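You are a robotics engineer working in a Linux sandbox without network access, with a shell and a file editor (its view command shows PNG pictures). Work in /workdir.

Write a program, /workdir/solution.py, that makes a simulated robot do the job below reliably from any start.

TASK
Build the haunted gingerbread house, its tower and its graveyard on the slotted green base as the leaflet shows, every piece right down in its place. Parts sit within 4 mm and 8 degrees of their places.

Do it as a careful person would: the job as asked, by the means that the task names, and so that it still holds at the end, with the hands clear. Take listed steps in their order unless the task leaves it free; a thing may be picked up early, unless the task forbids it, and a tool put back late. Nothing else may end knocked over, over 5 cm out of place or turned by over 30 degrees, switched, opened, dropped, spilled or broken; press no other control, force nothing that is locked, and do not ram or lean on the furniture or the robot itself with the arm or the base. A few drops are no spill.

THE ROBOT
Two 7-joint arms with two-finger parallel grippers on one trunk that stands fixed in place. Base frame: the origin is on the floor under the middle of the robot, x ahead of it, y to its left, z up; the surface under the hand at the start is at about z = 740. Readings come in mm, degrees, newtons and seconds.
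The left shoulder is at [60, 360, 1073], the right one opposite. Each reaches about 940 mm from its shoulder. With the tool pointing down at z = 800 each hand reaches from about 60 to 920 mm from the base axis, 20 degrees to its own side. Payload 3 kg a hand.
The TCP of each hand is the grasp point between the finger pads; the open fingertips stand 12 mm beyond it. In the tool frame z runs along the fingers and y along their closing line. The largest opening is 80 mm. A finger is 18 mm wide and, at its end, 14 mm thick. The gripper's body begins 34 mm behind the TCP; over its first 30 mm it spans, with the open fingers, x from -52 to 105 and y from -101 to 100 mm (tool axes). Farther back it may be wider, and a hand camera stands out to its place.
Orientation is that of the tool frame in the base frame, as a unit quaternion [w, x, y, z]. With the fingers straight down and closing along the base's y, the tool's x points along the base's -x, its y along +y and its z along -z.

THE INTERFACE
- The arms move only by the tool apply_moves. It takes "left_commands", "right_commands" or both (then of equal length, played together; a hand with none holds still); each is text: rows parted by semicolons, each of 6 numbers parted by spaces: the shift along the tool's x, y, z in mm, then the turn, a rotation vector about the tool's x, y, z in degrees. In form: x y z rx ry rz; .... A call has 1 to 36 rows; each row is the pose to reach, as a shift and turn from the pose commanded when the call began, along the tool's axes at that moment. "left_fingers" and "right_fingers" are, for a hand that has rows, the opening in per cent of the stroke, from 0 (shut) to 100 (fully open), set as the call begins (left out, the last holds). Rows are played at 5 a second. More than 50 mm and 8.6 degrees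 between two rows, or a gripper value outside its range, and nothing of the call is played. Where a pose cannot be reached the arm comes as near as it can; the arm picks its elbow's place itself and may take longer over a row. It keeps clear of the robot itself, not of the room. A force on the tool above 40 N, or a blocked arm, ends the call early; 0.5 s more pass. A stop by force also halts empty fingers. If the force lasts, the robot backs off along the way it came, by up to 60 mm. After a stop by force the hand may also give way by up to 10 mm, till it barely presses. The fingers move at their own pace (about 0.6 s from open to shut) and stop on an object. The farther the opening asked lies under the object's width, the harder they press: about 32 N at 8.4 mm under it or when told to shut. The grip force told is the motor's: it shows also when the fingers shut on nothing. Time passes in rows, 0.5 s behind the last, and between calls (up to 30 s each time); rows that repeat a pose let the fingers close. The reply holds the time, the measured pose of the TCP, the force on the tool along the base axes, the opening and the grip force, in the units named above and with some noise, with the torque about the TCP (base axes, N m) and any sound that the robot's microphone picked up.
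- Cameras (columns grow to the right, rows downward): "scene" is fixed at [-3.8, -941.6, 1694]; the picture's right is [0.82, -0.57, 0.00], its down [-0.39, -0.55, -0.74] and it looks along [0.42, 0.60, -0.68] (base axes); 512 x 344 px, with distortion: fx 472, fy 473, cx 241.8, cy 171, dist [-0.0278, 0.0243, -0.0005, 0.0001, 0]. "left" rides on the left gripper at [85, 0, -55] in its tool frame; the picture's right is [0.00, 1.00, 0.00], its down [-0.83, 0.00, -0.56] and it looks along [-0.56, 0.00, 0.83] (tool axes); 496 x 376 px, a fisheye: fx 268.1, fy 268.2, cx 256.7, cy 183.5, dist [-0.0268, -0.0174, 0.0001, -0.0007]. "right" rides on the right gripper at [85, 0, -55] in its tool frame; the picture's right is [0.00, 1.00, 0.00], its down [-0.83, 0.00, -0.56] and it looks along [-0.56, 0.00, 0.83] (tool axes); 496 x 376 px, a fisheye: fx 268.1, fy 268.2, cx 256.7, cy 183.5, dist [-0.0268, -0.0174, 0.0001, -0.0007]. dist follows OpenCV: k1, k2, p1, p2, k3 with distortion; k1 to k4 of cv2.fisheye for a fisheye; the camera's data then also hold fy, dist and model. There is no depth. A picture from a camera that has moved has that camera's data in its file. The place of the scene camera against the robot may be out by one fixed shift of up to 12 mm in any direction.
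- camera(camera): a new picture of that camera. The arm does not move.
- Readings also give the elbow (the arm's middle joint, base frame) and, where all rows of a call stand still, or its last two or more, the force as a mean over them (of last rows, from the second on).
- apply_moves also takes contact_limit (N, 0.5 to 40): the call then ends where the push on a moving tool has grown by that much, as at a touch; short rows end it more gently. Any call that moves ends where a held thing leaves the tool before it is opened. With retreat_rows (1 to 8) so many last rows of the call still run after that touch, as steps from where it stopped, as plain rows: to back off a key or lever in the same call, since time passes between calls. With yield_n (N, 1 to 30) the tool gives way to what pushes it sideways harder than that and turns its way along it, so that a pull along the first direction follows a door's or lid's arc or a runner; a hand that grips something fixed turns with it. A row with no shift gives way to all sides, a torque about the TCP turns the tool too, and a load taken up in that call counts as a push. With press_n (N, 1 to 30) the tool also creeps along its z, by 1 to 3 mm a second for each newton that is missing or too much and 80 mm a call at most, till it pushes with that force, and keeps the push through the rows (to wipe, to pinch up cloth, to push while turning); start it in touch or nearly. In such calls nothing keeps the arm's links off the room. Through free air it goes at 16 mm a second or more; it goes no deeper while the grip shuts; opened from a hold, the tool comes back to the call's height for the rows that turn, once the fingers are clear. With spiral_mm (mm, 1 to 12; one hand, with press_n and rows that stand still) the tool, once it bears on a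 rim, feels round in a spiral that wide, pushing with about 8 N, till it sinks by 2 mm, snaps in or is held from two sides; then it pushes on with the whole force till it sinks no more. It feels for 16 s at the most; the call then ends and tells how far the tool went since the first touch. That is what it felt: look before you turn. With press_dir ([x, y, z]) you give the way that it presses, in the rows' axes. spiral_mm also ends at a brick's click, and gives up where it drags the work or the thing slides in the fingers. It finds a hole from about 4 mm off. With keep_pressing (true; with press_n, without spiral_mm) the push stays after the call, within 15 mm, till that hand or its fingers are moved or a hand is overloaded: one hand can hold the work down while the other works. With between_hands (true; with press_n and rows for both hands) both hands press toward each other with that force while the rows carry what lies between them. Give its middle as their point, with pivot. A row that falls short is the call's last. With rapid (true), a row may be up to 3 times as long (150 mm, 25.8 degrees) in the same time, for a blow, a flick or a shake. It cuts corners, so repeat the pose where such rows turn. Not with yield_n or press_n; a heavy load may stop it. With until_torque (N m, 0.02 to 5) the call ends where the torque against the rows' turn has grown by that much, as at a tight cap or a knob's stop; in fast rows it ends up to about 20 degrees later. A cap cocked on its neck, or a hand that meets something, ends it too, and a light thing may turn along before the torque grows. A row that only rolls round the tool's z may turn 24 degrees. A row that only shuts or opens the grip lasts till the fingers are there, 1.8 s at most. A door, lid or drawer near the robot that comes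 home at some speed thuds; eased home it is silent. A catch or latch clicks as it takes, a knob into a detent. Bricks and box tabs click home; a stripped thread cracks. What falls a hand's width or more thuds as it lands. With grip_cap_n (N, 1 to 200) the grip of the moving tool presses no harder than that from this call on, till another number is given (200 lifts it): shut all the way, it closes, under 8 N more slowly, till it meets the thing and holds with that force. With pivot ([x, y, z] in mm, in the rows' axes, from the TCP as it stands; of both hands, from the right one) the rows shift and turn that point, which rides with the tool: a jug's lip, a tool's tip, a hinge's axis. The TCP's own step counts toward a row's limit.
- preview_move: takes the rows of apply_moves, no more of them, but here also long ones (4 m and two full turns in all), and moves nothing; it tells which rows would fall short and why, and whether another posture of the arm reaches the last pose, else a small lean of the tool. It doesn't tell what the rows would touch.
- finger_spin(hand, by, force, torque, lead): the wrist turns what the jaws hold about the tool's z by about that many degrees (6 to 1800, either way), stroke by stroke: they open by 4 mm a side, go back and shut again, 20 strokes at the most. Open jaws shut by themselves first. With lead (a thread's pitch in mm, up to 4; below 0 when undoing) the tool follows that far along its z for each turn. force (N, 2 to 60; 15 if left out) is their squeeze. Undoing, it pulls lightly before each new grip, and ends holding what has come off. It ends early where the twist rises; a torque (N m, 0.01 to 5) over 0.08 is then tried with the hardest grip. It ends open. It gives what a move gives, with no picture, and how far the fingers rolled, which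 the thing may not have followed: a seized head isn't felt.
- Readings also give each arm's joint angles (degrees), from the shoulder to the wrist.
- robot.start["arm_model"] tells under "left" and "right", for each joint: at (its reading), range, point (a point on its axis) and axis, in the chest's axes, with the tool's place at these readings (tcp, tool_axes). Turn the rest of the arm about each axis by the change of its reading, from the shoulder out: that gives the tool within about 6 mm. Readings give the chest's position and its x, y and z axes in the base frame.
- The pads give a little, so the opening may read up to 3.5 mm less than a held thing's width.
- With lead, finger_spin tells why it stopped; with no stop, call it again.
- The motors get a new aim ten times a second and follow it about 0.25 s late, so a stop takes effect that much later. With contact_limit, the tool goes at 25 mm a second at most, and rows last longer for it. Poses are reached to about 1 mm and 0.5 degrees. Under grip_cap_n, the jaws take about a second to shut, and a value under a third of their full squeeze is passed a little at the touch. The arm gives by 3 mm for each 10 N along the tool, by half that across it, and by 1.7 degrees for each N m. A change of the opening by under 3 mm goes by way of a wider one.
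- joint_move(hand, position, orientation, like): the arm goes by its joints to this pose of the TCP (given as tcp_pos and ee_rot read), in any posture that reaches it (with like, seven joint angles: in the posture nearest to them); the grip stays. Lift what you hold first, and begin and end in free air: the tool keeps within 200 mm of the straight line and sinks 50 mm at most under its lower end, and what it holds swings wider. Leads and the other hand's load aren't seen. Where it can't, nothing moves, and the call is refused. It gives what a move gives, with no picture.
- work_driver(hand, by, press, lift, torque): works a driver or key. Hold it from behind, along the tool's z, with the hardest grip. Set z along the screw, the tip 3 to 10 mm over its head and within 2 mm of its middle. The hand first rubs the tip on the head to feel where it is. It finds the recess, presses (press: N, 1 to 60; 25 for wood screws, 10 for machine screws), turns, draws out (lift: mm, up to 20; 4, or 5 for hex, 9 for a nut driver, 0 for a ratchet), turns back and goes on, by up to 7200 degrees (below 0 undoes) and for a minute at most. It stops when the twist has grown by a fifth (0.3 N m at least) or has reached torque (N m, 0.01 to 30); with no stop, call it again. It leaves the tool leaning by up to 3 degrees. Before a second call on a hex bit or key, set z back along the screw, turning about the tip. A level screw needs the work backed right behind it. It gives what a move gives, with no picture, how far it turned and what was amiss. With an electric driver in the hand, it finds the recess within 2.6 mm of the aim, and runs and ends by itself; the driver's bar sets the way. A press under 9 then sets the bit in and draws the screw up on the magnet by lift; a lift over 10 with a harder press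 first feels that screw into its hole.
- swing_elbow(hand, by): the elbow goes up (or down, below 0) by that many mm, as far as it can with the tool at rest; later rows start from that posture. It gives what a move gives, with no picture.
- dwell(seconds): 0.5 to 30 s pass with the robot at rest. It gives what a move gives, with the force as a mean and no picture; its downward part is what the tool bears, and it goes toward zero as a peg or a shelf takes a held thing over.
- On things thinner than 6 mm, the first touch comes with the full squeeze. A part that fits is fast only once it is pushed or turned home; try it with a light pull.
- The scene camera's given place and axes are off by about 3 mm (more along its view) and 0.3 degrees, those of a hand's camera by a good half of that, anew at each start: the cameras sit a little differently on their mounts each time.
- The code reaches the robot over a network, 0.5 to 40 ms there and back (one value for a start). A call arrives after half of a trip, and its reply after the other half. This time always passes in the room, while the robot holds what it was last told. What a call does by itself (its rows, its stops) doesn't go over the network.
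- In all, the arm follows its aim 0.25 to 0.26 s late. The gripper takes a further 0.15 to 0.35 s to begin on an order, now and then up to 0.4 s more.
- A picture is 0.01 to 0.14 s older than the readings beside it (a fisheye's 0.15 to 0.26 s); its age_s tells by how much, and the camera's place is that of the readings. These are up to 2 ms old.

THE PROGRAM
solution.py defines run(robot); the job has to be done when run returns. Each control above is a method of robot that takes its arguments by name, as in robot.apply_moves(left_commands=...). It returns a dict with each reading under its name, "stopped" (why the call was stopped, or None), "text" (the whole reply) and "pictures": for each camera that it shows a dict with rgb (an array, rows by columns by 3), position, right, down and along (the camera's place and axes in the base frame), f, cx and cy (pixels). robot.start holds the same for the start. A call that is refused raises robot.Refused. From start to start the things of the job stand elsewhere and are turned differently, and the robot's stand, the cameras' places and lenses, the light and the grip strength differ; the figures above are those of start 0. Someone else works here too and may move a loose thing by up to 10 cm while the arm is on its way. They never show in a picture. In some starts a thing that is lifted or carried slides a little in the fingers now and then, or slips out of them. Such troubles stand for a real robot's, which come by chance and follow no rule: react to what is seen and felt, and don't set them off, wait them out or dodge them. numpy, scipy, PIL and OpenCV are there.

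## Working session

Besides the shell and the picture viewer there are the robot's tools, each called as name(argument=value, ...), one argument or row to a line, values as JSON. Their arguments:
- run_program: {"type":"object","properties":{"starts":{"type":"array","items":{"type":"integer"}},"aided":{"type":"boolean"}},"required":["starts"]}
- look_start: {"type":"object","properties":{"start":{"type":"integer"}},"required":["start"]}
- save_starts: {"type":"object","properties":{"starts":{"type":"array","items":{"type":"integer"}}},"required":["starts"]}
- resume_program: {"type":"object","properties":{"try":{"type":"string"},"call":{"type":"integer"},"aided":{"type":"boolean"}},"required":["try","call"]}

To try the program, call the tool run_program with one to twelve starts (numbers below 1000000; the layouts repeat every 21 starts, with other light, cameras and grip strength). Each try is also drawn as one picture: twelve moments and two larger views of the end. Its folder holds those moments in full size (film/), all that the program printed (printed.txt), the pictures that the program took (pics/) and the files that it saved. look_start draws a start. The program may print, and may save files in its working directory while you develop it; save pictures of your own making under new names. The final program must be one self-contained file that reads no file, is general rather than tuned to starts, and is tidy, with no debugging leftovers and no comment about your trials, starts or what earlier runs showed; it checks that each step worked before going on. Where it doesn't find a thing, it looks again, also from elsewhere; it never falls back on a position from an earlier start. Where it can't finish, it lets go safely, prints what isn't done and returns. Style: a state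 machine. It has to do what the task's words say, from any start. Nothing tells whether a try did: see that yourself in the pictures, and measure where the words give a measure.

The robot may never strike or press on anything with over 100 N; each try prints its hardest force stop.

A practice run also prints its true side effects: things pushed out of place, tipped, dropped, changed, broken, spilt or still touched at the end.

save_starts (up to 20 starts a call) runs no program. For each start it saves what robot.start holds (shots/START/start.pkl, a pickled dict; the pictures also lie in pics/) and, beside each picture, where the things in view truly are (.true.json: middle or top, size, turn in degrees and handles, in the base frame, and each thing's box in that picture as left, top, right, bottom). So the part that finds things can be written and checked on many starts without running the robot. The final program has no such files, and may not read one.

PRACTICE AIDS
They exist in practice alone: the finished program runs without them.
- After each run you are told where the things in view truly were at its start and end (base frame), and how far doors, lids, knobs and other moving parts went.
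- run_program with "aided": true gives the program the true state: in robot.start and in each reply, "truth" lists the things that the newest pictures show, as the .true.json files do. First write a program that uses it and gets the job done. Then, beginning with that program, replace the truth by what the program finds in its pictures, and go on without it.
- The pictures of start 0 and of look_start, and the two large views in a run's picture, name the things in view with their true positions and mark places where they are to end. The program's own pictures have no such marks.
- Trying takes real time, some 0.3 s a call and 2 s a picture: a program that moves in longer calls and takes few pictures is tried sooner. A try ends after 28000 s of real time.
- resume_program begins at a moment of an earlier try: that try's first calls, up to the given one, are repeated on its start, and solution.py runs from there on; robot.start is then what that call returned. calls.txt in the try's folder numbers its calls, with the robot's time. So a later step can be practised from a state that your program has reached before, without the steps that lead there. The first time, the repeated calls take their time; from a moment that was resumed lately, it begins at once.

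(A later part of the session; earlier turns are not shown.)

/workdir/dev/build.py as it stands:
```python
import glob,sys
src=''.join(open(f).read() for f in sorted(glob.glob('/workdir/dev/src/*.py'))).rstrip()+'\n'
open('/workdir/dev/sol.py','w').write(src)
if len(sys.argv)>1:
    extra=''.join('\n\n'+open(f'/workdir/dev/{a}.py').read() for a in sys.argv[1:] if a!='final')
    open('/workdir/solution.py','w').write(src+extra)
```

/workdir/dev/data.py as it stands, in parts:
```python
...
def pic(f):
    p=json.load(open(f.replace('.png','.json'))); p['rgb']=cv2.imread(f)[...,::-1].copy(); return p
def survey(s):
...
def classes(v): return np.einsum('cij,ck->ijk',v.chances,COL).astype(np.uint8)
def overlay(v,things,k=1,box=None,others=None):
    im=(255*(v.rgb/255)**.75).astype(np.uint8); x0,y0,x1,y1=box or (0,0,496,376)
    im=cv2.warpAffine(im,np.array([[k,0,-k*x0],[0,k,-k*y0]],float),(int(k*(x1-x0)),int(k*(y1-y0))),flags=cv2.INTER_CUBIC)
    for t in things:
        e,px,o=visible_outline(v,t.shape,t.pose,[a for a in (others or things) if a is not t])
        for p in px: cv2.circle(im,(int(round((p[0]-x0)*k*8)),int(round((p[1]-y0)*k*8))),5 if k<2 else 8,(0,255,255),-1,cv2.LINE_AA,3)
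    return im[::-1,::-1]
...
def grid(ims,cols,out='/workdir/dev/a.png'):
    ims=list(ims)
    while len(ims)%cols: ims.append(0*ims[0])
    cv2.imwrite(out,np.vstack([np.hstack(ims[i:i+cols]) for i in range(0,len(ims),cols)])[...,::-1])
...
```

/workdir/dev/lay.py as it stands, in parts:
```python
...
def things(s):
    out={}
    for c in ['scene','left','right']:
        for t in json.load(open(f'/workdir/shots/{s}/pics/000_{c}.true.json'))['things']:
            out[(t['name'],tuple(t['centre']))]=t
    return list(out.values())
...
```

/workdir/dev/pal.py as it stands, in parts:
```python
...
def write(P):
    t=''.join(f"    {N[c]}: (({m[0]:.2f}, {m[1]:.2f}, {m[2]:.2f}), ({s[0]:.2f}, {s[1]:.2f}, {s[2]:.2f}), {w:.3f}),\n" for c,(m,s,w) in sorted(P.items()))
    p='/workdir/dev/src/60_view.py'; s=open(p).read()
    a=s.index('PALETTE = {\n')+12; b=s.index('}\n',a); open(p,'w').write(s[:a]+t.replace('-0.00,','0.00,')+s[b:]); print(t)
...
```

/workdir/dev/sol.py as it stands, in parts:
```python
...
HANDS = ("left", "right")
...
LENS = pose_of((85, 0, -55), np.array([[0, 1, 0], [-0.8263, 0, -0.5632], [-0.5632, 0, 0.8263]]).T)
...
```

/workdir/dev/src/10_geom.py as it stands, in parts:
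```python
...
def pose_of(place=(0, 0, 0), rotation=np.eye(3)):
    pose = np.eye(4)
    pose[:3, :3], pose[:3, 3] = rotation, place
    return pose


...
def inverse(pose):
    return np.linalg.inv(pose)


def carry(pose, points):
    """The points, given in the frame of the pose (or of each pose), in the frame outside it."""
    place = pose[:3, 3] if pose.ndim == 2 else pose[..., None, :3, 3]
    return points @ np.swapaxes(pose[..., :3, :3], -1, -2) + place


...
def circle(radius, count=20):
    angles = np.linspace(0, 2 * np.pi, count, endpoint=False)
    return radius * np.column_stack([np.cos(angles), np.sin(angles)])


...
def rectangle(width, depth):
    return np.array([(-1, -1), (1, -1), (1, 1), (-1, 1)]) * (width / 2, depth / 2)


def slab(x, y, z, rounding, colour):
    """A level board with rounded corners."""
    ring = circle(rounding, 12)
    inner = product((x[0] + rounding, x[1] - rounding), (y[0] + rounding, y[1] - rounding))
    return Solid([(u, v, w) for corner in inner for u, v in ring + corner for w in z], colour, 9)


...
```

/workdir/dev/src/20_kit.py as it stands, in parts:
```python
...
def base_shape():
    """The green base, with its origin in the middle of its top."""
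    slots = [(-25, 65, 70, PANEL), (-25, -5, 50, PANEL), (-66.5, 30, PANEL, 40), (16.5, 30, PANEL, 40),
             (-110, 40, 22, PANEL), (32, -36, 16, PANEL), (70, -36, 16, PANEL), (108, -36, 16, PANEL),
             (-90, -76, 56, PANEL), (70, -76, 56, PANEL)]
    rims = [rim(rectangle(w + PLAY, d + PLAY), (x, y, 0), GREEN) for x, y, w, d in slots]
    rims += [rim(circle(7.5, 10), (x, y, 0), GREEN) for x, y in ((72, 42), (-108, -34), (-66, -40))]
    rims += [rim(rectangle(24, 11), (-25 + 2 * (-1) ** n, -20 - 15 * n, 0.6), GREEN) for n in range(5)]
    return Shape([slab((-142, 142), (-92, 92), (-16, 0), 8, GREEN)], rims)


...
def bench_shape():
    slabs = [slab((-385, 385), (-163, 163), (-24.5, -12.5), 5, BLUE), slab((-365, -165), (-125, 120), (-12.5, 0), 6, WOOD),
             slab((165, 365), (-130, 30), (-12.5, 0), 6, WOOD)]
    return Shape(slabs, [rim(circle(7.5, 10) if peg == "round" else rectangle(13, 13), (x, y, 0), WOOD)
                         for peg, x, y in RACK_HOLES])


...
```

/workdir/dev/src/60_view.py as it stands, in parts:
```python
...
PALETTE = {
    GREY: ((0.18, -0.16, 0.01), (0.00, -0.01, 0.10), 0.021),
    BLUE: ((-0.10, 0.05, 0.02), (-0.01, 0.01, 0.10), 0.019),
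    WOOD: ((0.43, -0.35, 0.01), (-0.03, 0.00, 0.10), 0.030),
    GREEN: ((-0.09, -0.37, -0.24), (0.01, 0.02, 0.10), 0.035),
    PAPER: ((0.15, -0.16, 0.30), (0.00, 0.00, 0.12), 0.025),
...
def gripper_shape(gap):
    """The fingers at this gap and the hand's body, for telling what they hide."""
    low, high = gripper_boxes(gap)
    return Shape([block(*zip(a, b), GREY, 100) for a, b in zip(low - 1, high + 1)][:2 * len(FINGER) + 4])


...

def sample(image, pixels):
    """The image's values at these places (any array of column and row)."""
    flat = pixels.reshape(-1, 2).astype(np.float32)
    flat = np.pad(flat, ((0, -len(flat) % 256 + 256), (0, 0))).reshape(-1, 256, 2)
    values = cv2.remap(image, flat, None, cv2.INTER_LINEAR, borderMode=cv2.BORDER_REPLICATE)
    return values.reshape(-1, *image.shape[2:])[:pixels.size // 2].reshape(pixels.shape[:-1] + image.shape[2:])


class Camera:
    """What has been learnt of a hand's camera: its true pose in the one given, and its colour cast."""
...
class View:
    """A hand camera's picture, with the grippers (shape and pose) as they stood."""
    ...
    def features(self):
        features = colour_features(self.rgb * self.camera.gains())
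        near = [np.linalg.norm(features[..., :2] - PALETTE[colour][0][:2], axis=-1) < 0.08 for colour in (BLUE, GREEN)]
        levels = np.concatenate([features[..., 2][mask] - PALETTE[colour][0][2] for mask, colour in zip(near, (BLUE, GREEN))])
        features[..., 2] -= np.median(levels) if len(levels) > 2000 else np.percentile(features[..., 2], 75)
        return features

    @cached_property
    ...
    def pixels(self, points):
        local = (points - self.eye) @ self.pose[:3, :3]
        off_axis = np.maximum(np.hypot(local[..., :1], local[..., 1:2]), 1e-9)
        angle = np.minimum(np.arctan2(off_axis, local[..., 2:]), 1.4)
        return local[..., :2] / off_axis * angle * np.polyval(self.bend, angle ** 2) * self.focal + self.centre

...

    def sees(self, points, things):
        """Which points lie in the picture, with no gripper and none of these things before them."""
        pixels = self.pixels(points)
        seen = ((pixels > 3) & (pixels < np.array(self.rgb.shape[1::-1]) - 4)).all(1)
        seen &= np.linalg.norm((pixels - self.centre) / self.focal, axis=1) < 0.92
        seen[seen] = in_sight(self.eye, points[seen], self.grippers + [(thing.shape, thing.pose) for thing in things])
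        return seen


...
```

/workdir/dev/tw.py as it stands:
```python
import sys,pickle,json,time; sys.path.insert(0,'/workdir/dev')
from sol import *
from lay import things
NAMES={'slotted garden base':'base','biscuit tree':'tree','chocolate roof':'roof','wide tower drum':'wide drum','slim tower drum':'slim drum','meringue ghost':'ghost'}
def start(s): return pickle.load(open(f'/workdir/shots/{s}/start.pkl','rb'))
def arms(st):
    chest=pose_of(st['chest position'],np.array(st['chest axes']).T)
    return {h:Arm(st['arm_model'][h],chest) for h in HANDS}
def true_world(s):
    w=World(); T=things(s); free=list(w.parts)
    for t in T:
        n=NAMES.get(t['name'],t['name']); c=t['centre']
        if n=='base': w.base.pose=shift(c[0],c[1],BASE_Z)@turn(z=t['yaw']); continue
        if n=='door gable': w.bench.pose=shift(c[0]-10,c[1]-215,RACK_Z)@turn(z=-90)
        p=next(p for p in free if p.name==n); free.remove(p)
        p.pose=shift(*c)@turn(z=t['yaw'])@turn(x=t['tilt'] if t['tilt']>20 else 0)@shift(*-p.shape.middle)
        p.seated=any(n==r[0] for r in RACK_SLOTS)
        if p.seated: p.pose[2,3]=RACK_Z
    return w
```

```bash
cd /workdir && cat dev/feas.py dev/x1.py dev/x2.py dev/col2.py dev/pal.py dev/sheet.py
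```

```text
from tw import *
if '-v' in sys.argv:
  for k in KINDS.values(): g=grasps_of(k); print(k.name,g.tools.shape[:2],sorted(set(g.widths.round(0))))
  print(len(FINGER_SKIN),len(PALM_SKIN),len(WRIST_SKIN))
for s in map(int,[a for a in sys.argv[1:] if a!='-v']):
    t0=time.time(); w=true_world(s); A=arms(start(s)); out=[]
    for pl in w.places:
        best=(np.inf,); k=KINDS[pl.kind]
        cands=[p for p in w.parts if p.name==pl.kind and not any(q.part is p for q in w.places)]
        goal=w.goal(pl); pk={h:np.inf for h in HANDS}; pt=dict(pk)
        T=Terrain(w.seen(*cands[:1]))
        put={h:stances(T,A[h],k,goal,True) for h in HANDS}
        for p in cands:
            if p.pose is None: continue
            T=Terrain(w.seen(p))
            for h in HANDS:
                get=stances(T,A[h],k,p.pose,p.seated); pk[h]=min(pk[h],get.pick_cost.min())
                L=leg_costs(get,put[h]); t,sd,n=np.unravel_index(L.argmin(),L.shape)
                if L.min()<best[0]: best=(L.min(),h,p,grasps_of(k).widths[n],put[h].tools[(sd+t)%k.sides,n])
        p=best[2] if best[0]<np.inf else cands[0]
        p.pose=goal; pl.part=p; p.seated=True
        n=pl.kind[:4]; pt={h:put[h].put_cost.min() for h in HANDS}
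        if best[0]<7: out.append(f"{n}:{best[1][0]}{best[0]:.0f}")
        elif pl.kind in('ghost','pumpkin'): out.append(f"{n}[{pt['left']:.0f} {pt['right']:.0f}]")
        else: out.append(f"**{n}{best[0]:.0f}(pk {pk['left']:.0f} {pk['right']:.0f} put {pt['left']:.0f} {pt['right']:.0f})")
    print(s,f'{time.time()-t0:.0f}s',' '.join(out),flush=True)
import time,json
def run(robot):
    w=World(); b=Body(robot,w); t0=time.time()
    for h in HANDS:
        q=np.array([b.reading[h+'_joint angles']]); print('fk',h,apart(b.arms[h].forward(q)[0][0],b.tool(h)))
    def go(h,T,op=None):
        q,s=b.arms[h].solve(T[None]); t1=time.time(); c0=b.reading['clock']
        b.travel(h,q[0],op)
        qq=np.array([b.reading[h+'_joint angles']])
        print(h,T[:3,3].round(),'strain %.1f'%s[0],'err',np.round(apart(b.tool(h),T),1),'fk',np.round(apart(b.arms[h].forward(qq)[0][0],b.tool(h)),1),'q',qq[0].round(),'dq',(qq[0]-q[0]).round(),'real %.1f sim %.1f'%(time.time()-t1,b.reading['clock']-c0))
    for h,s in (('left',1),('right',-1)):
        for x,y,yaw in ((430,450,0),(430,130,0),(640,130,-25),(640,430,-10)):
            go(h,shift(x,s*y,1030)@turn(z=s*yaw)@DOWN); t1=time.time(); robot.camera(camera=h); print('cam %.1f'%(time.time()-t1))
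        b.park(h)
    # layout 19: base (710,-34) yaw -16
    w.base.pose=shift(710,-34,BASE_Z)@turn(z=-16)
    P=w.base.pose@shift(-100,-92-30,759-BASE_Z+12)@turn(z=0)@DOWN
    go('right',shift(z=100)@P,0)
    b.slide('right',P)
    for i in range(12):
        b.slide('right',shift(*(w.base.pose[:3,1]*(i+1)*4))@P)
        print(i,b.tool('right')[:3,3],b.force('right'))
    P=b.tool('right')
    b.slide('right',shift(*(w.base.pose[:3,1]*25))@P,step=8); print(b.tool('right')[:3,3],b.force('right'),b.reading['stopped'])
    b.slide('right',shift(z=150)@b.tool('right')); robot.camera(camera='right')
    P=w.base.pose@shift(-142-35,25,759-BASE_Z+12)@turn(z=0)@DOWN
    b.slide('right',shift(z=150)@P); b.slide('right',P)
    for i in range(9):
        b.slide('right',shift(*(w.base.pose[:3,0]*(i+1)*10))@P,step=5)
        print(i,b.tool('right')[:3,3],b.force('right'))
    b.slide('right',shift(z=150)@b.tool('right')); robot.camera(camera='right')
    print('total',time.time()-t0)
import time,json,pickle
def run(robot):
    w=World(); b=Body(robot,w); t0=time.time(); log=[]
    T=robot.start['truth']; c=next(t for t in T if t['name']=='door gable')['centre']
    bench=shift(c[0]-10,c[1]-215,RACK_Z)@turn(z=-90)
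    for h,s in (('left',-1),('right',1)):
        for x,y,z,yaw in ((90,-130,255,-10),(420,-110,255,15),(300,20,255,0),(130,0,200,80),(-40,0,180,-50)):
            q,st=b.arms[h].solve((bench@shift(s*x,y,z)@turn(z=90+s*yaw)@DOWN)[None])
            if not np.isfinite(st[0]): print('skip',h,x); continue
            b.travel(h,q[0]); robot.camera(camera=h); log.append((h,b.tool(h),b.gap(h)))
        b.park(h)
    pickle.dump(log,open('log.pkl','wb'))
    print('total %.0f'%(time.time()-t0))
from data import *
from collections import defaultdict
D=defaultdict(list); REF={GREY:(.16,-.18),BLUE:(-.10,.05),GREEN:(-.08,-.40),WOOD:(.37,-.45)}
rng=np.random.default_rng(0)
for s in range(43,64,2):
    w=true_world(s%21)
    for p in w.parts:
        if p.pose is not None and p.pose[2,2]<.9: p.skip=1
    V=survey(s); LF=[]
    for v in V:
        f=np.log(v.rgb[::2,::2]+4); LF.append((labels(v,w),np.stack([f[...,0]-f[...,1],f[...,2]-f[...,1],f[...,1]],-1)))
    for h in HANDS:
        off=np.mean([np.median(np.concatenate([F[L==c][:,:2] for v,(L,F) in zip(V,LF) if v.hand==h]),0)-REF[c] for c in REF],0)
        for v,(L,F) in zip(V,LF):
            if v.hand!=h: continue
            F=F-[*off,np.median(F[L==BLUE][:,2])]
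            for c in range(14):
                m=cv2.erode((L==c).astype(np.uint8),np.ones((2,2) if c>3 else (5,5)))>0
                x=F[m]; D[c].append(x[rng.permutation(len(x))[:400]])
D={c:np.concatenate(x) for c,x in D.items()}; pickle.dump(D,open('/tmp/cols.pkl','wb'))
ims=[]
for c,x in D.items():
    if len(x)<10: continue
    print(c,len(x),np.percentile(x,[16,50,84],axis=0).T.round(2).tolist())
    H=np.histogram2d(x[:,1],x[:,0],bins=130,range=[[-1.6,1.0],[-.8,1.8]])[0]; H2=np.histogram2d(x[:,2],x[:,0],bins=130,range=[[-1.9,.7],[-.8,1.8]])[0]
    im=np.vstack([(255*(a/a.max())**.4).astype(np.uint8) for a in (H,H2)]); im=cv2.resize(im,None,fx=1.5,fy=1.5); im[:,60]=80; im[120]=80; im[195+142]=80; im[:,0]=255; cv2.putText(im,str(c),(5,15),0,.5,255); ims.append(im)
cv2.imwrite('a.png',np.hstack(ims))
# palette from labelled pixels (dict colour -> features) -> src/60_view.py
import numpy as np,re
N='GREY BLUE WOOD GREEN PAPER BISCUIT PURPLE ORANGE SUGAR BRICK STONE LIQUORICE YELLOW BLACK'.split()
def write(P):
    t=''.join(f"    {N[c]}: (({m[0]:.2f}, {m[1]:.2f}, {m[2]:.2f}), ({s[0]:.2f}, {s[1]:.2f}, {s[2]:.2f}), {w:.3f}),\n" for c,(m,s,w) in sorted(P.items()))
    p='/workdir/dev/src/60_view.py'; s=open(p).read()
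    a=s.index('PALETTE = {\n')+12; b=s.index('}\n',a); open(p,'w').write(s[:a]+t.replace('-0.00,','0.00,')+s[b:]); print(t)
def robust(x):
    m=np.median(x,0); C=np.diag((np.percentile(x,75,axis=0)-np.percentile(x,25,axis=0))**2/2+1e-4)
    for _ in range(20):
        d=np.einsum('ij,jk,ik->i',x-m,np.linalg.inv(C),x-m); w=8/(5+d)*(d<25); m=w@x/w.sum(); C=((x-m).T*w)@(x-m)/(d<25).sum()
    z=np.sqrt(max(C[2,2]-0.12**2,0.01)); s=np.r_[C[:2,2]/z,z]
    return m,s,np.sqrt(max(np.trace(C[:2,:2]-np.outer(s[:2],s[:2]))/2,0.018**2))
if __name__=='__main__':
    import pickle
    D=pickle.load(open('/tmp/cols.pkl','rb')); P={}
    def conv(x):
        g=np.exp(x[:,2]+4.85); rgb=np.stack([g*np.exp(x[:,0]),g,g*np.exp(x[:,1])],1)-4; l=rgb.mean(1)+8
        return np.stack([(rgb[:,0]-rgb[:,1])/l,(rgb[:,2]-rgb[:,1])/l,np.log(l)-4.87],1)
    for c,x in D.items():
        if len(x)>10: P[c]=robust(conv(x))
    P[4]=((.15,-.16,.3),(0,0,.12),.025); P[7]=((.95,-.62,-.25),(-.05,.05,.25),.09); P[8]=((.14,-.15,.27),(-.01,.01,.25),.03)
    P[12]=((.42,-.95,-.3),(0,.05,.3),.08); P[13]=((.08,-.08,-1.6),(0,0,.4),.1)
    write(P)
import cv2,glob,sys,numpy as np
def sheet(fs,cols=4,out='/workdir/dev/a.png',scale=1,gamma=.75,flip=True,crop=None):
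    ims=[]
    for f in fs:
        im=cv2.imread(f)
        if crop: im=im[crop[1]:crop[3],crop[0]:crop[2]]
        if flip and 'scene' not in f: im=im[::-1,::-1]
        im=(255*(im/255.)**gamma).astype(np.uint8)
        im=cv2.resize(im,None,fx=scale,fy=scale,interpolation=cv2.INTER_CUBIC if scale>1 else cv2.INTER_AREA)
        if ims and im.shape!=ims[0].shape: im=cv2.resize(im,ims[0].shape[1::-1])
        cv2.putText(im,f.split('/')[-1][:-4],(4,14),0,.5,(0,255,255),1)
        ims.append(im)
    while len(ims)%cols: ims.append(np.zeros_like(ims[0]))
    cv2.imwrite(out,np.vstack([np.hstack(ims[i:i+cols]) for i in range(0,len(ims),cols)]))
if __name__=='__main__':
    fs=sorted(glob.glob(sys.argv[1]+'/pics/*.png')); fs=[f for f in fs if '000_' not in f]
    a,b=int(sys.argv[2]),int(sys.argv[3])
    print(len(fs)); sheet(fs[a:b],int(sys.argv[4]) if len(sys.argv)>4 else 4,scale=float(sys.argv[5]) if len(sys.argv)>5 else 1)
```

View /workdir/start0/pics/000_scene.png

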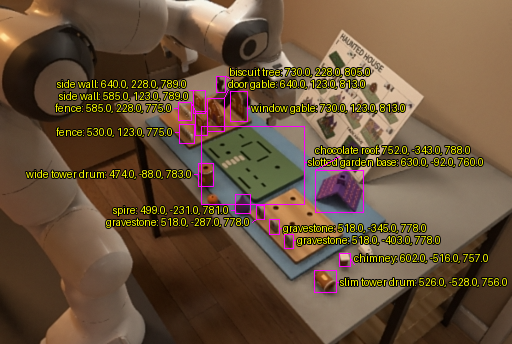

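```bash
cd /workdir && ls runs runs/012_start44/pics && python3 dev/sheet.py runs/012_start44 0 12 4 1 && cp dev/a.png dev/b.png
```

```text
runs:
002_start1
004_start0
005_start0
006_start21
007_start21
008_start21
009_start28
010_start19
011_start19
012_start42
012_start43
012_start44
012_start45
012_start46
012_start47
012_start48
012_start49
012_start50
012_start51
012_start52
013_start53
013_start54
013_start55
013_start56
013_start57
013_start58
013_start59
013_start60
013_start61
013_start62
013_start63

runs/012_start44/pics:
000_left.json
000_left.png
000_right.json
000_right.png
000_scene.json
000_scene.png
002_left.json
002_left.png
004_left.json
004_left.png
007_left.json
007_left.png
009_left.json
009_left.png
012_left.json
012_left.png
016_right.json
016_right.png
018_right.json
018_right.png
020_right.json
020_right.png
023_right.json
023_right.png
026_right.json
026_right.png
10
```

View /workdir/dev/b.png

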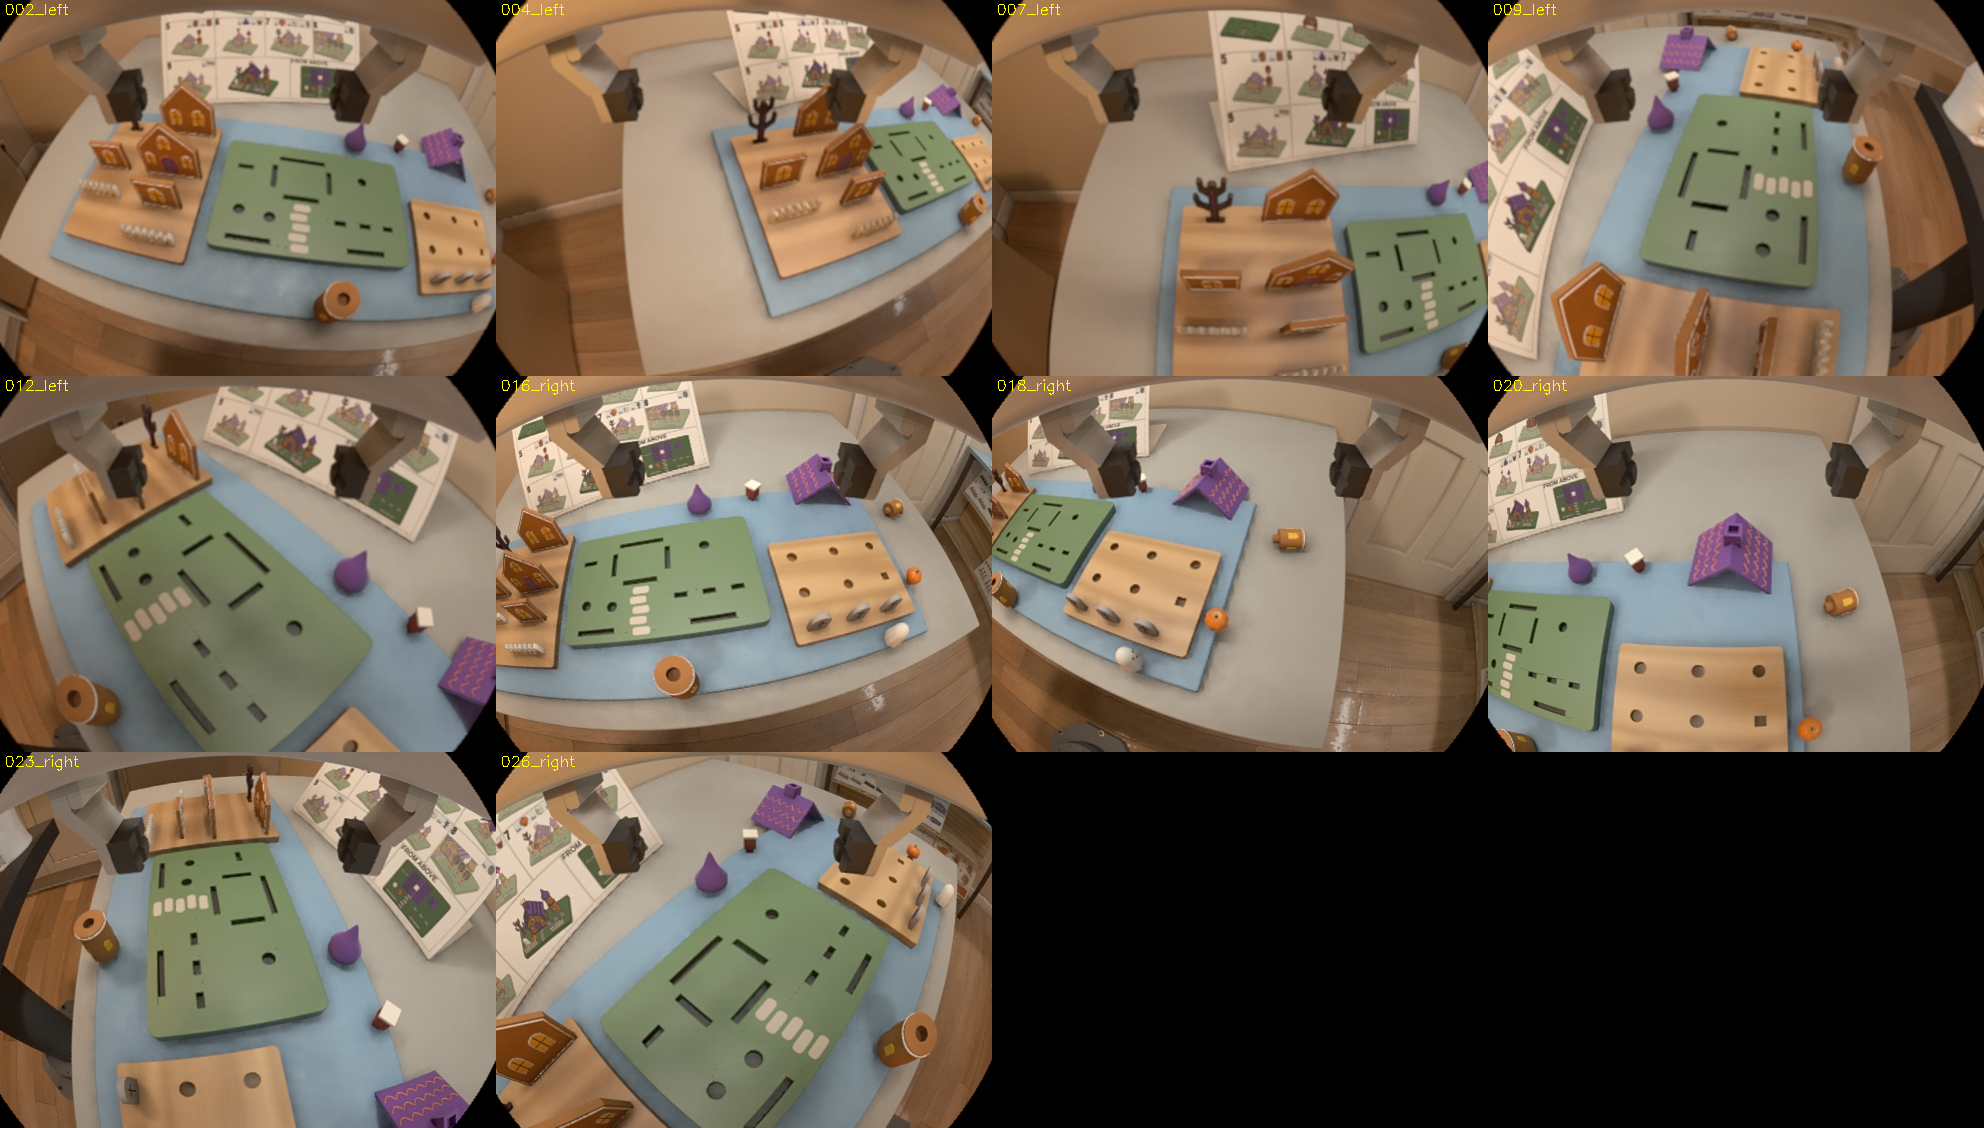

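```bash
cd /workdir && export OMP_NUM_THREADS=1 OPENBLAS_NUM_THREADS=1 && python3 - <<'E'
p='dev/src/20_kit.py'; s=open(p).read()
s=s.replace("rectangle(24, 11)","rectangle(23.1, 10.6)").replace("circle(7.5, 10)","circle(7.7, 12)")
s=s.replace("slab((-385, 385), (-163, 163), (-24.5, -12.5), 5, BLUE), slab((-365, -165), (-125, 120), (-12.5, 0), 6, WOOD),\n             slab((165, 365), (-130, 30), (-12.5, 0), 6, WOOD)]",
"slab((-387, 387), (-162, 162), (-24.5, -12.5), 5, BLUE),\n             slab((-365, -164), (-122, 122), (-12.5, 0), 6, WOOD), slab((165, 365), (-130, 30), (-12.5, 0), 6, WOOD)]")
open(p,'w').write(s)
E
python3 dev/build.py; ls runs/006_start21/pics/*.png | wc -l; python3 dev/sheet.py runs/006_start21 0 30 6 0.66; cat dev/lay.py; cat runs/006_start21/printed.txt | head -40
```

```text
38
35
import json,glob,sys,pickle
def things(s):
    out={}
    for c in ['scene','left','right']:
        for t in json.load(open(f'/workdir/shots/{s}/pics/000_{c}.true.json'))['things']:
            out[(t['name'],tuple(t['centre']))]=t
    return list(out.values())
if __name__=='__main__':
  for s in map(int,sys.argv[1:]):
    d=pickle.load(open(f'/workdir/shots/{s}/start.pkl','rb'))
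    print('== start',s,d['left_tcp_pos'],d['right_tcp_pos'],d['chest position'],d['pictures']['scene']['position'])
    for t in sorted(things(s),key=lambda t:t['name']):
        print('  ',t['name'],t['centre'],t['size'],t['yaw'],t['tilt'],t['foot_top_z'],{k:v for k,v in t.items() if k not in('name','centre','size','yaw','tilt','foot_top_z','box')} or '')
go left [ 450.  420. 1080.] err [-0.4  0.7  1.5] [-0.23 -0.23  0.  ] None [ -1. -28.  -7. 145.  -4.  63.  -6.] [0.5, -0.1, 1.2] 79.9 0.2
go right [668.1 -92.  980.8] err [ 0.2  0.1 -0.1] [-0.14 -0.04 -0.09] None [15. 43. 10. 66.  3. 94. 23.] [-0.5, 1.2, 0.7] 80.1 0.1
go right [676.3 -12.  853.7] err [-1.8 -1.8  0.7] [-0.25  0.15 -0.07] None [21. 58. 10. 59.  2. 83. 27.] [-0.5, -0.1, 0.7] 80.1 0.1
go right [676.3 -92.  853.7] err [-1.5 -2.2 -0.3] [0.13 0.01 0.09] None [15. 49.  9. 74.  2. 77. 21.] [-0.4, -1.0, 0.1] 80.1 0.3
go right [ 676.3 -172.   853.7] err [-1.5 -2.6  0.6] [ 0.11  0.01 -0.02] None [10. 44.  7. 83.  1. 74. 15.] [0.4, 0.3, 0.6] 80.1 0.1
go right [ 620.9 -107.8  906.2] err [-1.  -0.1  0.4] [0. 0. 0.] None [  7.  24.  18. 113. -10.  45. -29.] [0.2, 0.0, 0.6] 80.1 0.0
go right [ 639.1 -107.8  906.2] err [-0.2 -0.6  0.3] [-0.21 -0.14 -0.26] None [ -2.  28.  27. 108. -18.  47. -85.] [-0.8, 0.1, 0.6] 80.1 0.1
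go right [592.9 -92.  941.6] err [-0.8  0.6  0.2] [-0.11 -0.11  0.11] None [ 16.  17.  11. 116.  -5.  47.  30.] [0.4, 0.0, -1.0] 80.1 0.0
go right [620.9 -76.2 906.2] err [ 0.1 -0.4 -0.3] [0.21 0.14 0.16] None [ 25.  25.   2. 109.  -1.  45.  87.] [0.5, -0.2, 1.0] 80.1 0.1
go right [ 741.1 -325.6  876.9] err [-1.4 -1.6  1.4] [ 0.15 -0.05 -0.11] None [ 11.  34.  -8. 101.  -7.  41.  68.] [-0.3, -0.1, -0.3] 80.1 0.0
go right [ 734.6 -353.9  876.9] err [-0.4 -0.  -0.1] [-0.21 -0.08 -0.1 ] None [-19.  34.  20. 106. -10.  34. -27.] [0.6, 0.3, -0.1] 80.1 0.0
go right [ 732.  -338.4  876.9] err [ 0.3 -1.1 -0. ] [0.1  0.06 0.1 ] None [ -3.  32.   5. 107.  -9.  32.  22.] [0.8, 1.0, 0.0] 80.1 0.0
go right [ 747.4 -363.   876.9] err [ 0.5 -0.8  0.1] [-0.2   0.02 -0.04] None [-29.  41.  32.  96. -15.  47. -72.] [0.1, 0.2, 0.5] 80.1 0.1
go right [ 747.9 -363.8  957. ] err [0.8 0.1 0.1] [0. 0. 0.] None [-31.  35.  34.  94. -11.  55. -72.] [-0.5, -1.0, 0.4] 80.1 0.1
go right [ 673.2 -531.1  798.1] err [0.3 0.1 0.3] [ 0.18 -0.03  0.14] None [ -5.  37. -10. 112.  -2.  24.  50.] [0.3, 0.2, -0.9] 80.1 0.1
go right [ 681.3 -517.   798.1] err [-0.5 -0.3 -0.7] [-0.22  0.02 -0.13] None [-27.  38.  12. 113. -13.  21.  -7.] [-0.4, 0.2, 0.6] 80.1 0.1
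go right [ 665.  -500.7  798.1] err [-0.2 -0.3  0.1] [-0.18 -0.1   0.24] None [-51.  46.  38. 107. -27.  41. -90.] [0.3, -0.2, -0.7] 80.1 0.0
go right [ 664.8 -501.   878.2] err [-3.3 -0.3 -0.2] [ 0.    0.01 -0.16] None [-56.  37.  44. 110. -21.  47. -92.] [-0.2, -0.5, -0.5] 80.1 0.0
go right [ 615.7 -524.9  803.1] err [-0.3 -0.1 -0.2] [ 0.22  0.   -0.11] None [-18.  29.   1. 126. -11.  15.  26.] [-0.8, -0.2, 0.7] 80.1 0.1
go right [ 610.9 -502.3  803.1] err [ 0.3 -0.1 -0.6] [-0.19 -0.02 -0.07] None [-54.  36.  36. 124. -24.  26. -59.] [0.1, 0.0, -0.8] 80.1 0.0
go right [ 611.2 -502.4  882.5] err [ 0.  -0.9  1. ] [ 0.05 -0.1  -0.  ] None [-62.  26.  45. 125. -16.  34. -64.] [-0.6, 0.1, -0.1] 80.1 0.1
go right [ 542.3 -528.   802.1] err [-0.2  0.1  0.3] [0.23 0.02 0.02] None [-40.  24.  17. 140. -16.   9.  -9.] [0.5, 0.4, -0.5] 80.1 0.0
go right [ 537.5 -539.5  802.1] err [ 0.3 -0.5 -0.1] [ 0.01 -0.07  0.01] None [-16.  22.  -5. 140. -13.   9.  37.] [-0.1, 0.7, -0.1] 80.1 0.0
go right [ 526.  -511.7  802.1] err [0.7 0.1 0.1] [-0.1   0.15  0.09] None [-74.  35.  49. 134. -34.  31. -89.] [0.5, 0.2, 0.8] 80.1 0.1
go right [ 526.7 -511.6  882.2] err [ 2.1 -0.3  0. ] [-0.16 -0.16 -0.01] None [-86.  25.  64. 136. -22.  39. -96.] [0.1, 0.1, -0.8] 80.1 0.1
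go right [ 520. -350.  950.] err [-0.1 -0.6 -0.6] [-0.11  0.11 -0.23] None [-78. -20.  80. 142.  29.  46. -20.] [0.0, 0.7, 0.2] 80.1 0.1
go right [ 522.9 -345.   839.1] err [-1.7 -0.2  0.3] [ 0.13 -0.06 -0.1 ] None [-120.  -20.  133.  147.   68.   12.  -49.] [-0.4, -0.1, 0.4] 80.1 0.1
go right [ 521.2 -345.2  919.4] err [-1.9 -1.9 -1.2] [ 0.13  0.   -0.1 ] None [-75. -14.  83. 152.  41.  19. -27.] [0.4, 0.4, 0.1] 80.1 0.0
go right [ 503.9 -231.   839.1] err [0.3 0.1 0.8] [ 0.13 -0.06 -0.1 ] None [-106.  -20.  134.  148.   57.    8.  -24.] [-0.4, -0.4, 0.3] 80.1 0.1
go right [ 501.5 -226.7  839.1] err [ 0.  -0.3 -0.5] [ 0.12 -0.07  0.16] None [-118.  -16.  140.  145.   64.   21.  -96.] [0.8, 0.0, 0.2] 80.1 0.1
go right [ 501.5 -227.   918.6] err [-0.8 -0.6 -1. ] [-0.16  0.04 -0.01] None [-114.    4.  130.  151.   21.   22.  -63.] [-0.5, 2.0, -0.2] 80.1 0.0
go right [ 441.3 -160.   812.5] err [-0.4 -0.8  0.8] [ 0.2  -0.06  0.26] None [-101.  -21.  145.  151.   63.    2.  -16.] [-0.6, -0.4, 0.6] 80.1 0.2
go right [ 440.6 -158.9  812.5] err [-0.4 -0.8 -0.1] [ 0.12 -0.07  0.16] None [-103.  -19.  139.  148.   82.   18. -100.] [0.1, 0.0, -0.5] 80.1 0.0
go right [ 440.2 -159.7  892.4] err [-1.4 -1.4  0.8] [ 0.01  0.02 -0.16] None [-94.   6. 121. 159.  15.  12. -48.] [-0.4, -0.2, -0.3] 80.1 0.1
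go right [475.3 -88.  847.5] err [-1.1  0.3 -0.1] [ 0.13 -0.06 -0.1 ] None [-80. -29. 124. 142.  51.  16.   1.] [0.2, 0.0, -0.1] 80.1 0.1
go right [475.  -87.3 847.5] err [-0.1 -0.   0.3] [-0.02 -0.08  0.11] None [-101.  -19.  142.  143.   53.   11.  -42.] [-0.5, -0.6, -1.0] 80.1 0.1
go right [474.  -86.7 847.5] err [ 0.3 -0.7  0.2] [-0.05 -0.18  0.14] None [-107.  -18.  142.  139.   56.   28. -103.] [0.6, -0.1, 0.5] 80.1 0.1
go right [474.3 -87.4 927.7] err [ 0.1  0.1 -2. ] [0. 0. 0.] None [-97.  -4. 129. 142.  31.  31. -83.] [-0.2, 1.2, -0.1] 80.1 0.0
go right [ 450. -420. 1080.] err [-0.5  0.9 -0.2] [-0.11 -0.11  0.11] None [-137.   40.  134.  144.  -30.   70.   16.] [-0.8, 0.6, -0.5] 80.1 0.2
go left [ 591.6  175.  1003. ] err [-2.6  0.8 -0.3] [-0.02 -0.13 -0.23] None [ 11.  11.   8. 113.   2.  65.  18.] [0.2, -0.4, 0.1] 79.9 0.1
```

View /workdir/dev/a.png

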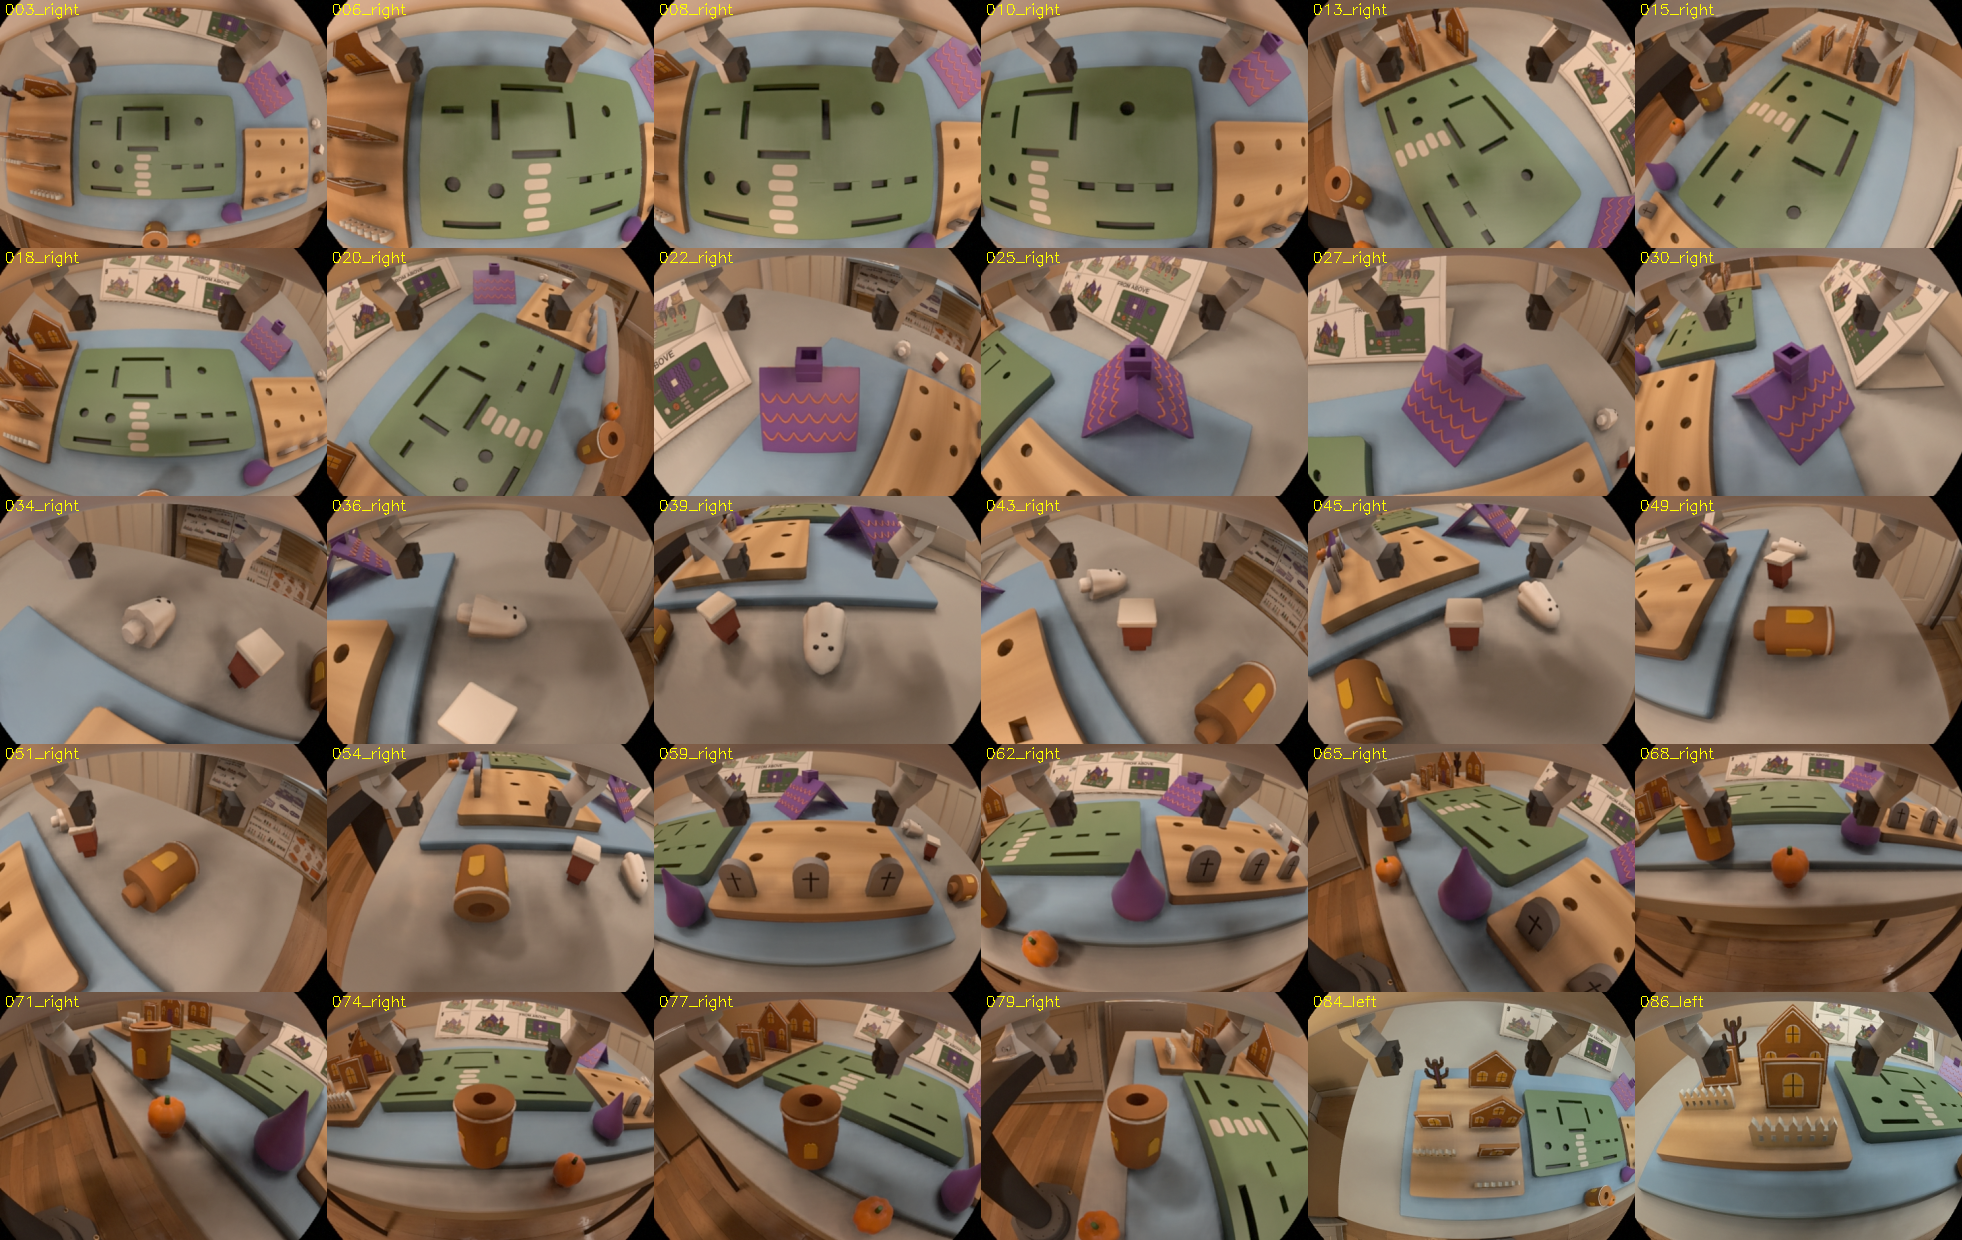

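```bash
cd /workdir && export OMP_NUM_THREADS=1 OPENBLAS_NUM_THREADS=1 && python3 - <<'E'
p='dev/src/60_view.py'; s=open(p).read()
a=s.index("        near = [np.linalg.norm(features[..., :2] - PALETTE")
b=s.index("        return features\n")
s=s[:a]+'''        features[..., 2] -= cv2.resize(lighting(features[2::4, 2::4]), None, fx=4, fy=4)[:len(features), :features.shape[1]]
'''+s[b:]
s=s.replace('''def sample(image, pixels):''','''def lighting(features):
    """How brightly the backdrop is lit across the picture, as a smooth log of brightness."""
    backdrop = np.array([PALETTE[colour][0] for colour in (GREY, BLUE, GREEN, WOOD)], np.float32)
    misses = np.linalg.norm(features[..., None, :2] - backdrop[:, :2], axis=-1)
    levels = features[..., 2] - backdrop[misses.argmin(-1), 2]
    trust = (misses.min(-1) < 0.08) * np.array([1, 1, 1, 0.2], np.float32)[misses.argmin(-1)]
    light = np.full_like(levels, np.percentile(features[..., 2], 70))
    for size, tolerance in ((30, 0.5), (14, 0.3), (9, 0.15), (9, 0.1)):
        weights = trust / (1 + ((levels - light) / tolerance) ** 2) ** 2
        sums = cv2.GaussianBlur(np.dstack([weights * levels, weights]), (0, 0), size)
        light = (sums[..., 0] + 0.01 * light) / (sums[..., 1] + 0.01)
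    return light


def sample(image, pixels):''')
s=s.replace('''    def sees(self, points, things):''','''    def bare(self, things):
        """A picture that is one where the view shows neither a gripper nor one of these things."""
        mask = np.zeros(self.rgb.shape[:2], np.float32)
        cv2.circle(mask[2:-2, 2:-2], np.rint(self.centre - 2).astype(int), round(0.92 * self.focal[0]), 1, -1)
        for shape, pose in self.grippers + [(thing.shape, thing.pose) for thing in things]:
            for solid in shape.solids:
                points = carry(pose, np.concatenate([solid.corners, solid.edges["at"]]))
                if ((points - self.eye) @ self.pose[:3, 2]).max() > 0:
                    outline = cv2.convexHull(np.rint(self.pixels(points)).astype(np.int32))
                    cv2.fillConvexPoly(mask, outline, 0)
        return cv2.erode(mask, np.ones((3, 3)))

    def sees(self, points, things):''')
open(p,'w').write(s)
E
python3 dev/build.py
cat >> dev/data.py <<'E'
def load(d,sel=None):
    cams={h:Camera() for h in HANDS}; V=[]
    for f in sorted(glob.glob(d+'/pics/*.png')):
        if 'scene' in f: continue
        h=f.split('_')[-1][:-4]; p=pic(f)
        T=pose_of(p['position'],np.array([p['right'],p['down'],p['along']]).T)@inverse(LENS)
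        v=View(p,cams[h],[(gripper_shape(80),T)]); v.file=f; v.hand=h; v.n=int(f.split('/')[-1][:3]); V.append(v)
    return V
E
cd dev && cat > t.py <<'E'
from data import *
ims=[]
V=load('/workdir/runs/006_start21')
for v in [v for v in V if v.n in(34,39,18)]+[survey(s)[k] for s,k in((45,8),(50,7),(56,7))]:
    t=time.time(); v.chances; t1=time.time(); b=v.bare([]); print(t1-t,time.time()-t1)
    ims+=[overlay(v,[]),(classes(v)*(.4+.6*b[...,None])).astype(np.uint8)[::-1,::-1]]
grid(ims,4)
E
python3 t.py
```

```text
0.03566861152648926 0.0007479190826416016
0.035720109939575195 0.0006690025329589844
0.03856849670410156 0.0006499290466308594
0.038625478744506836 0.0006477832794189453
0.03831005096435547 0.0006749629974365234
0.03870844841003418 0.0006551742553710938
```

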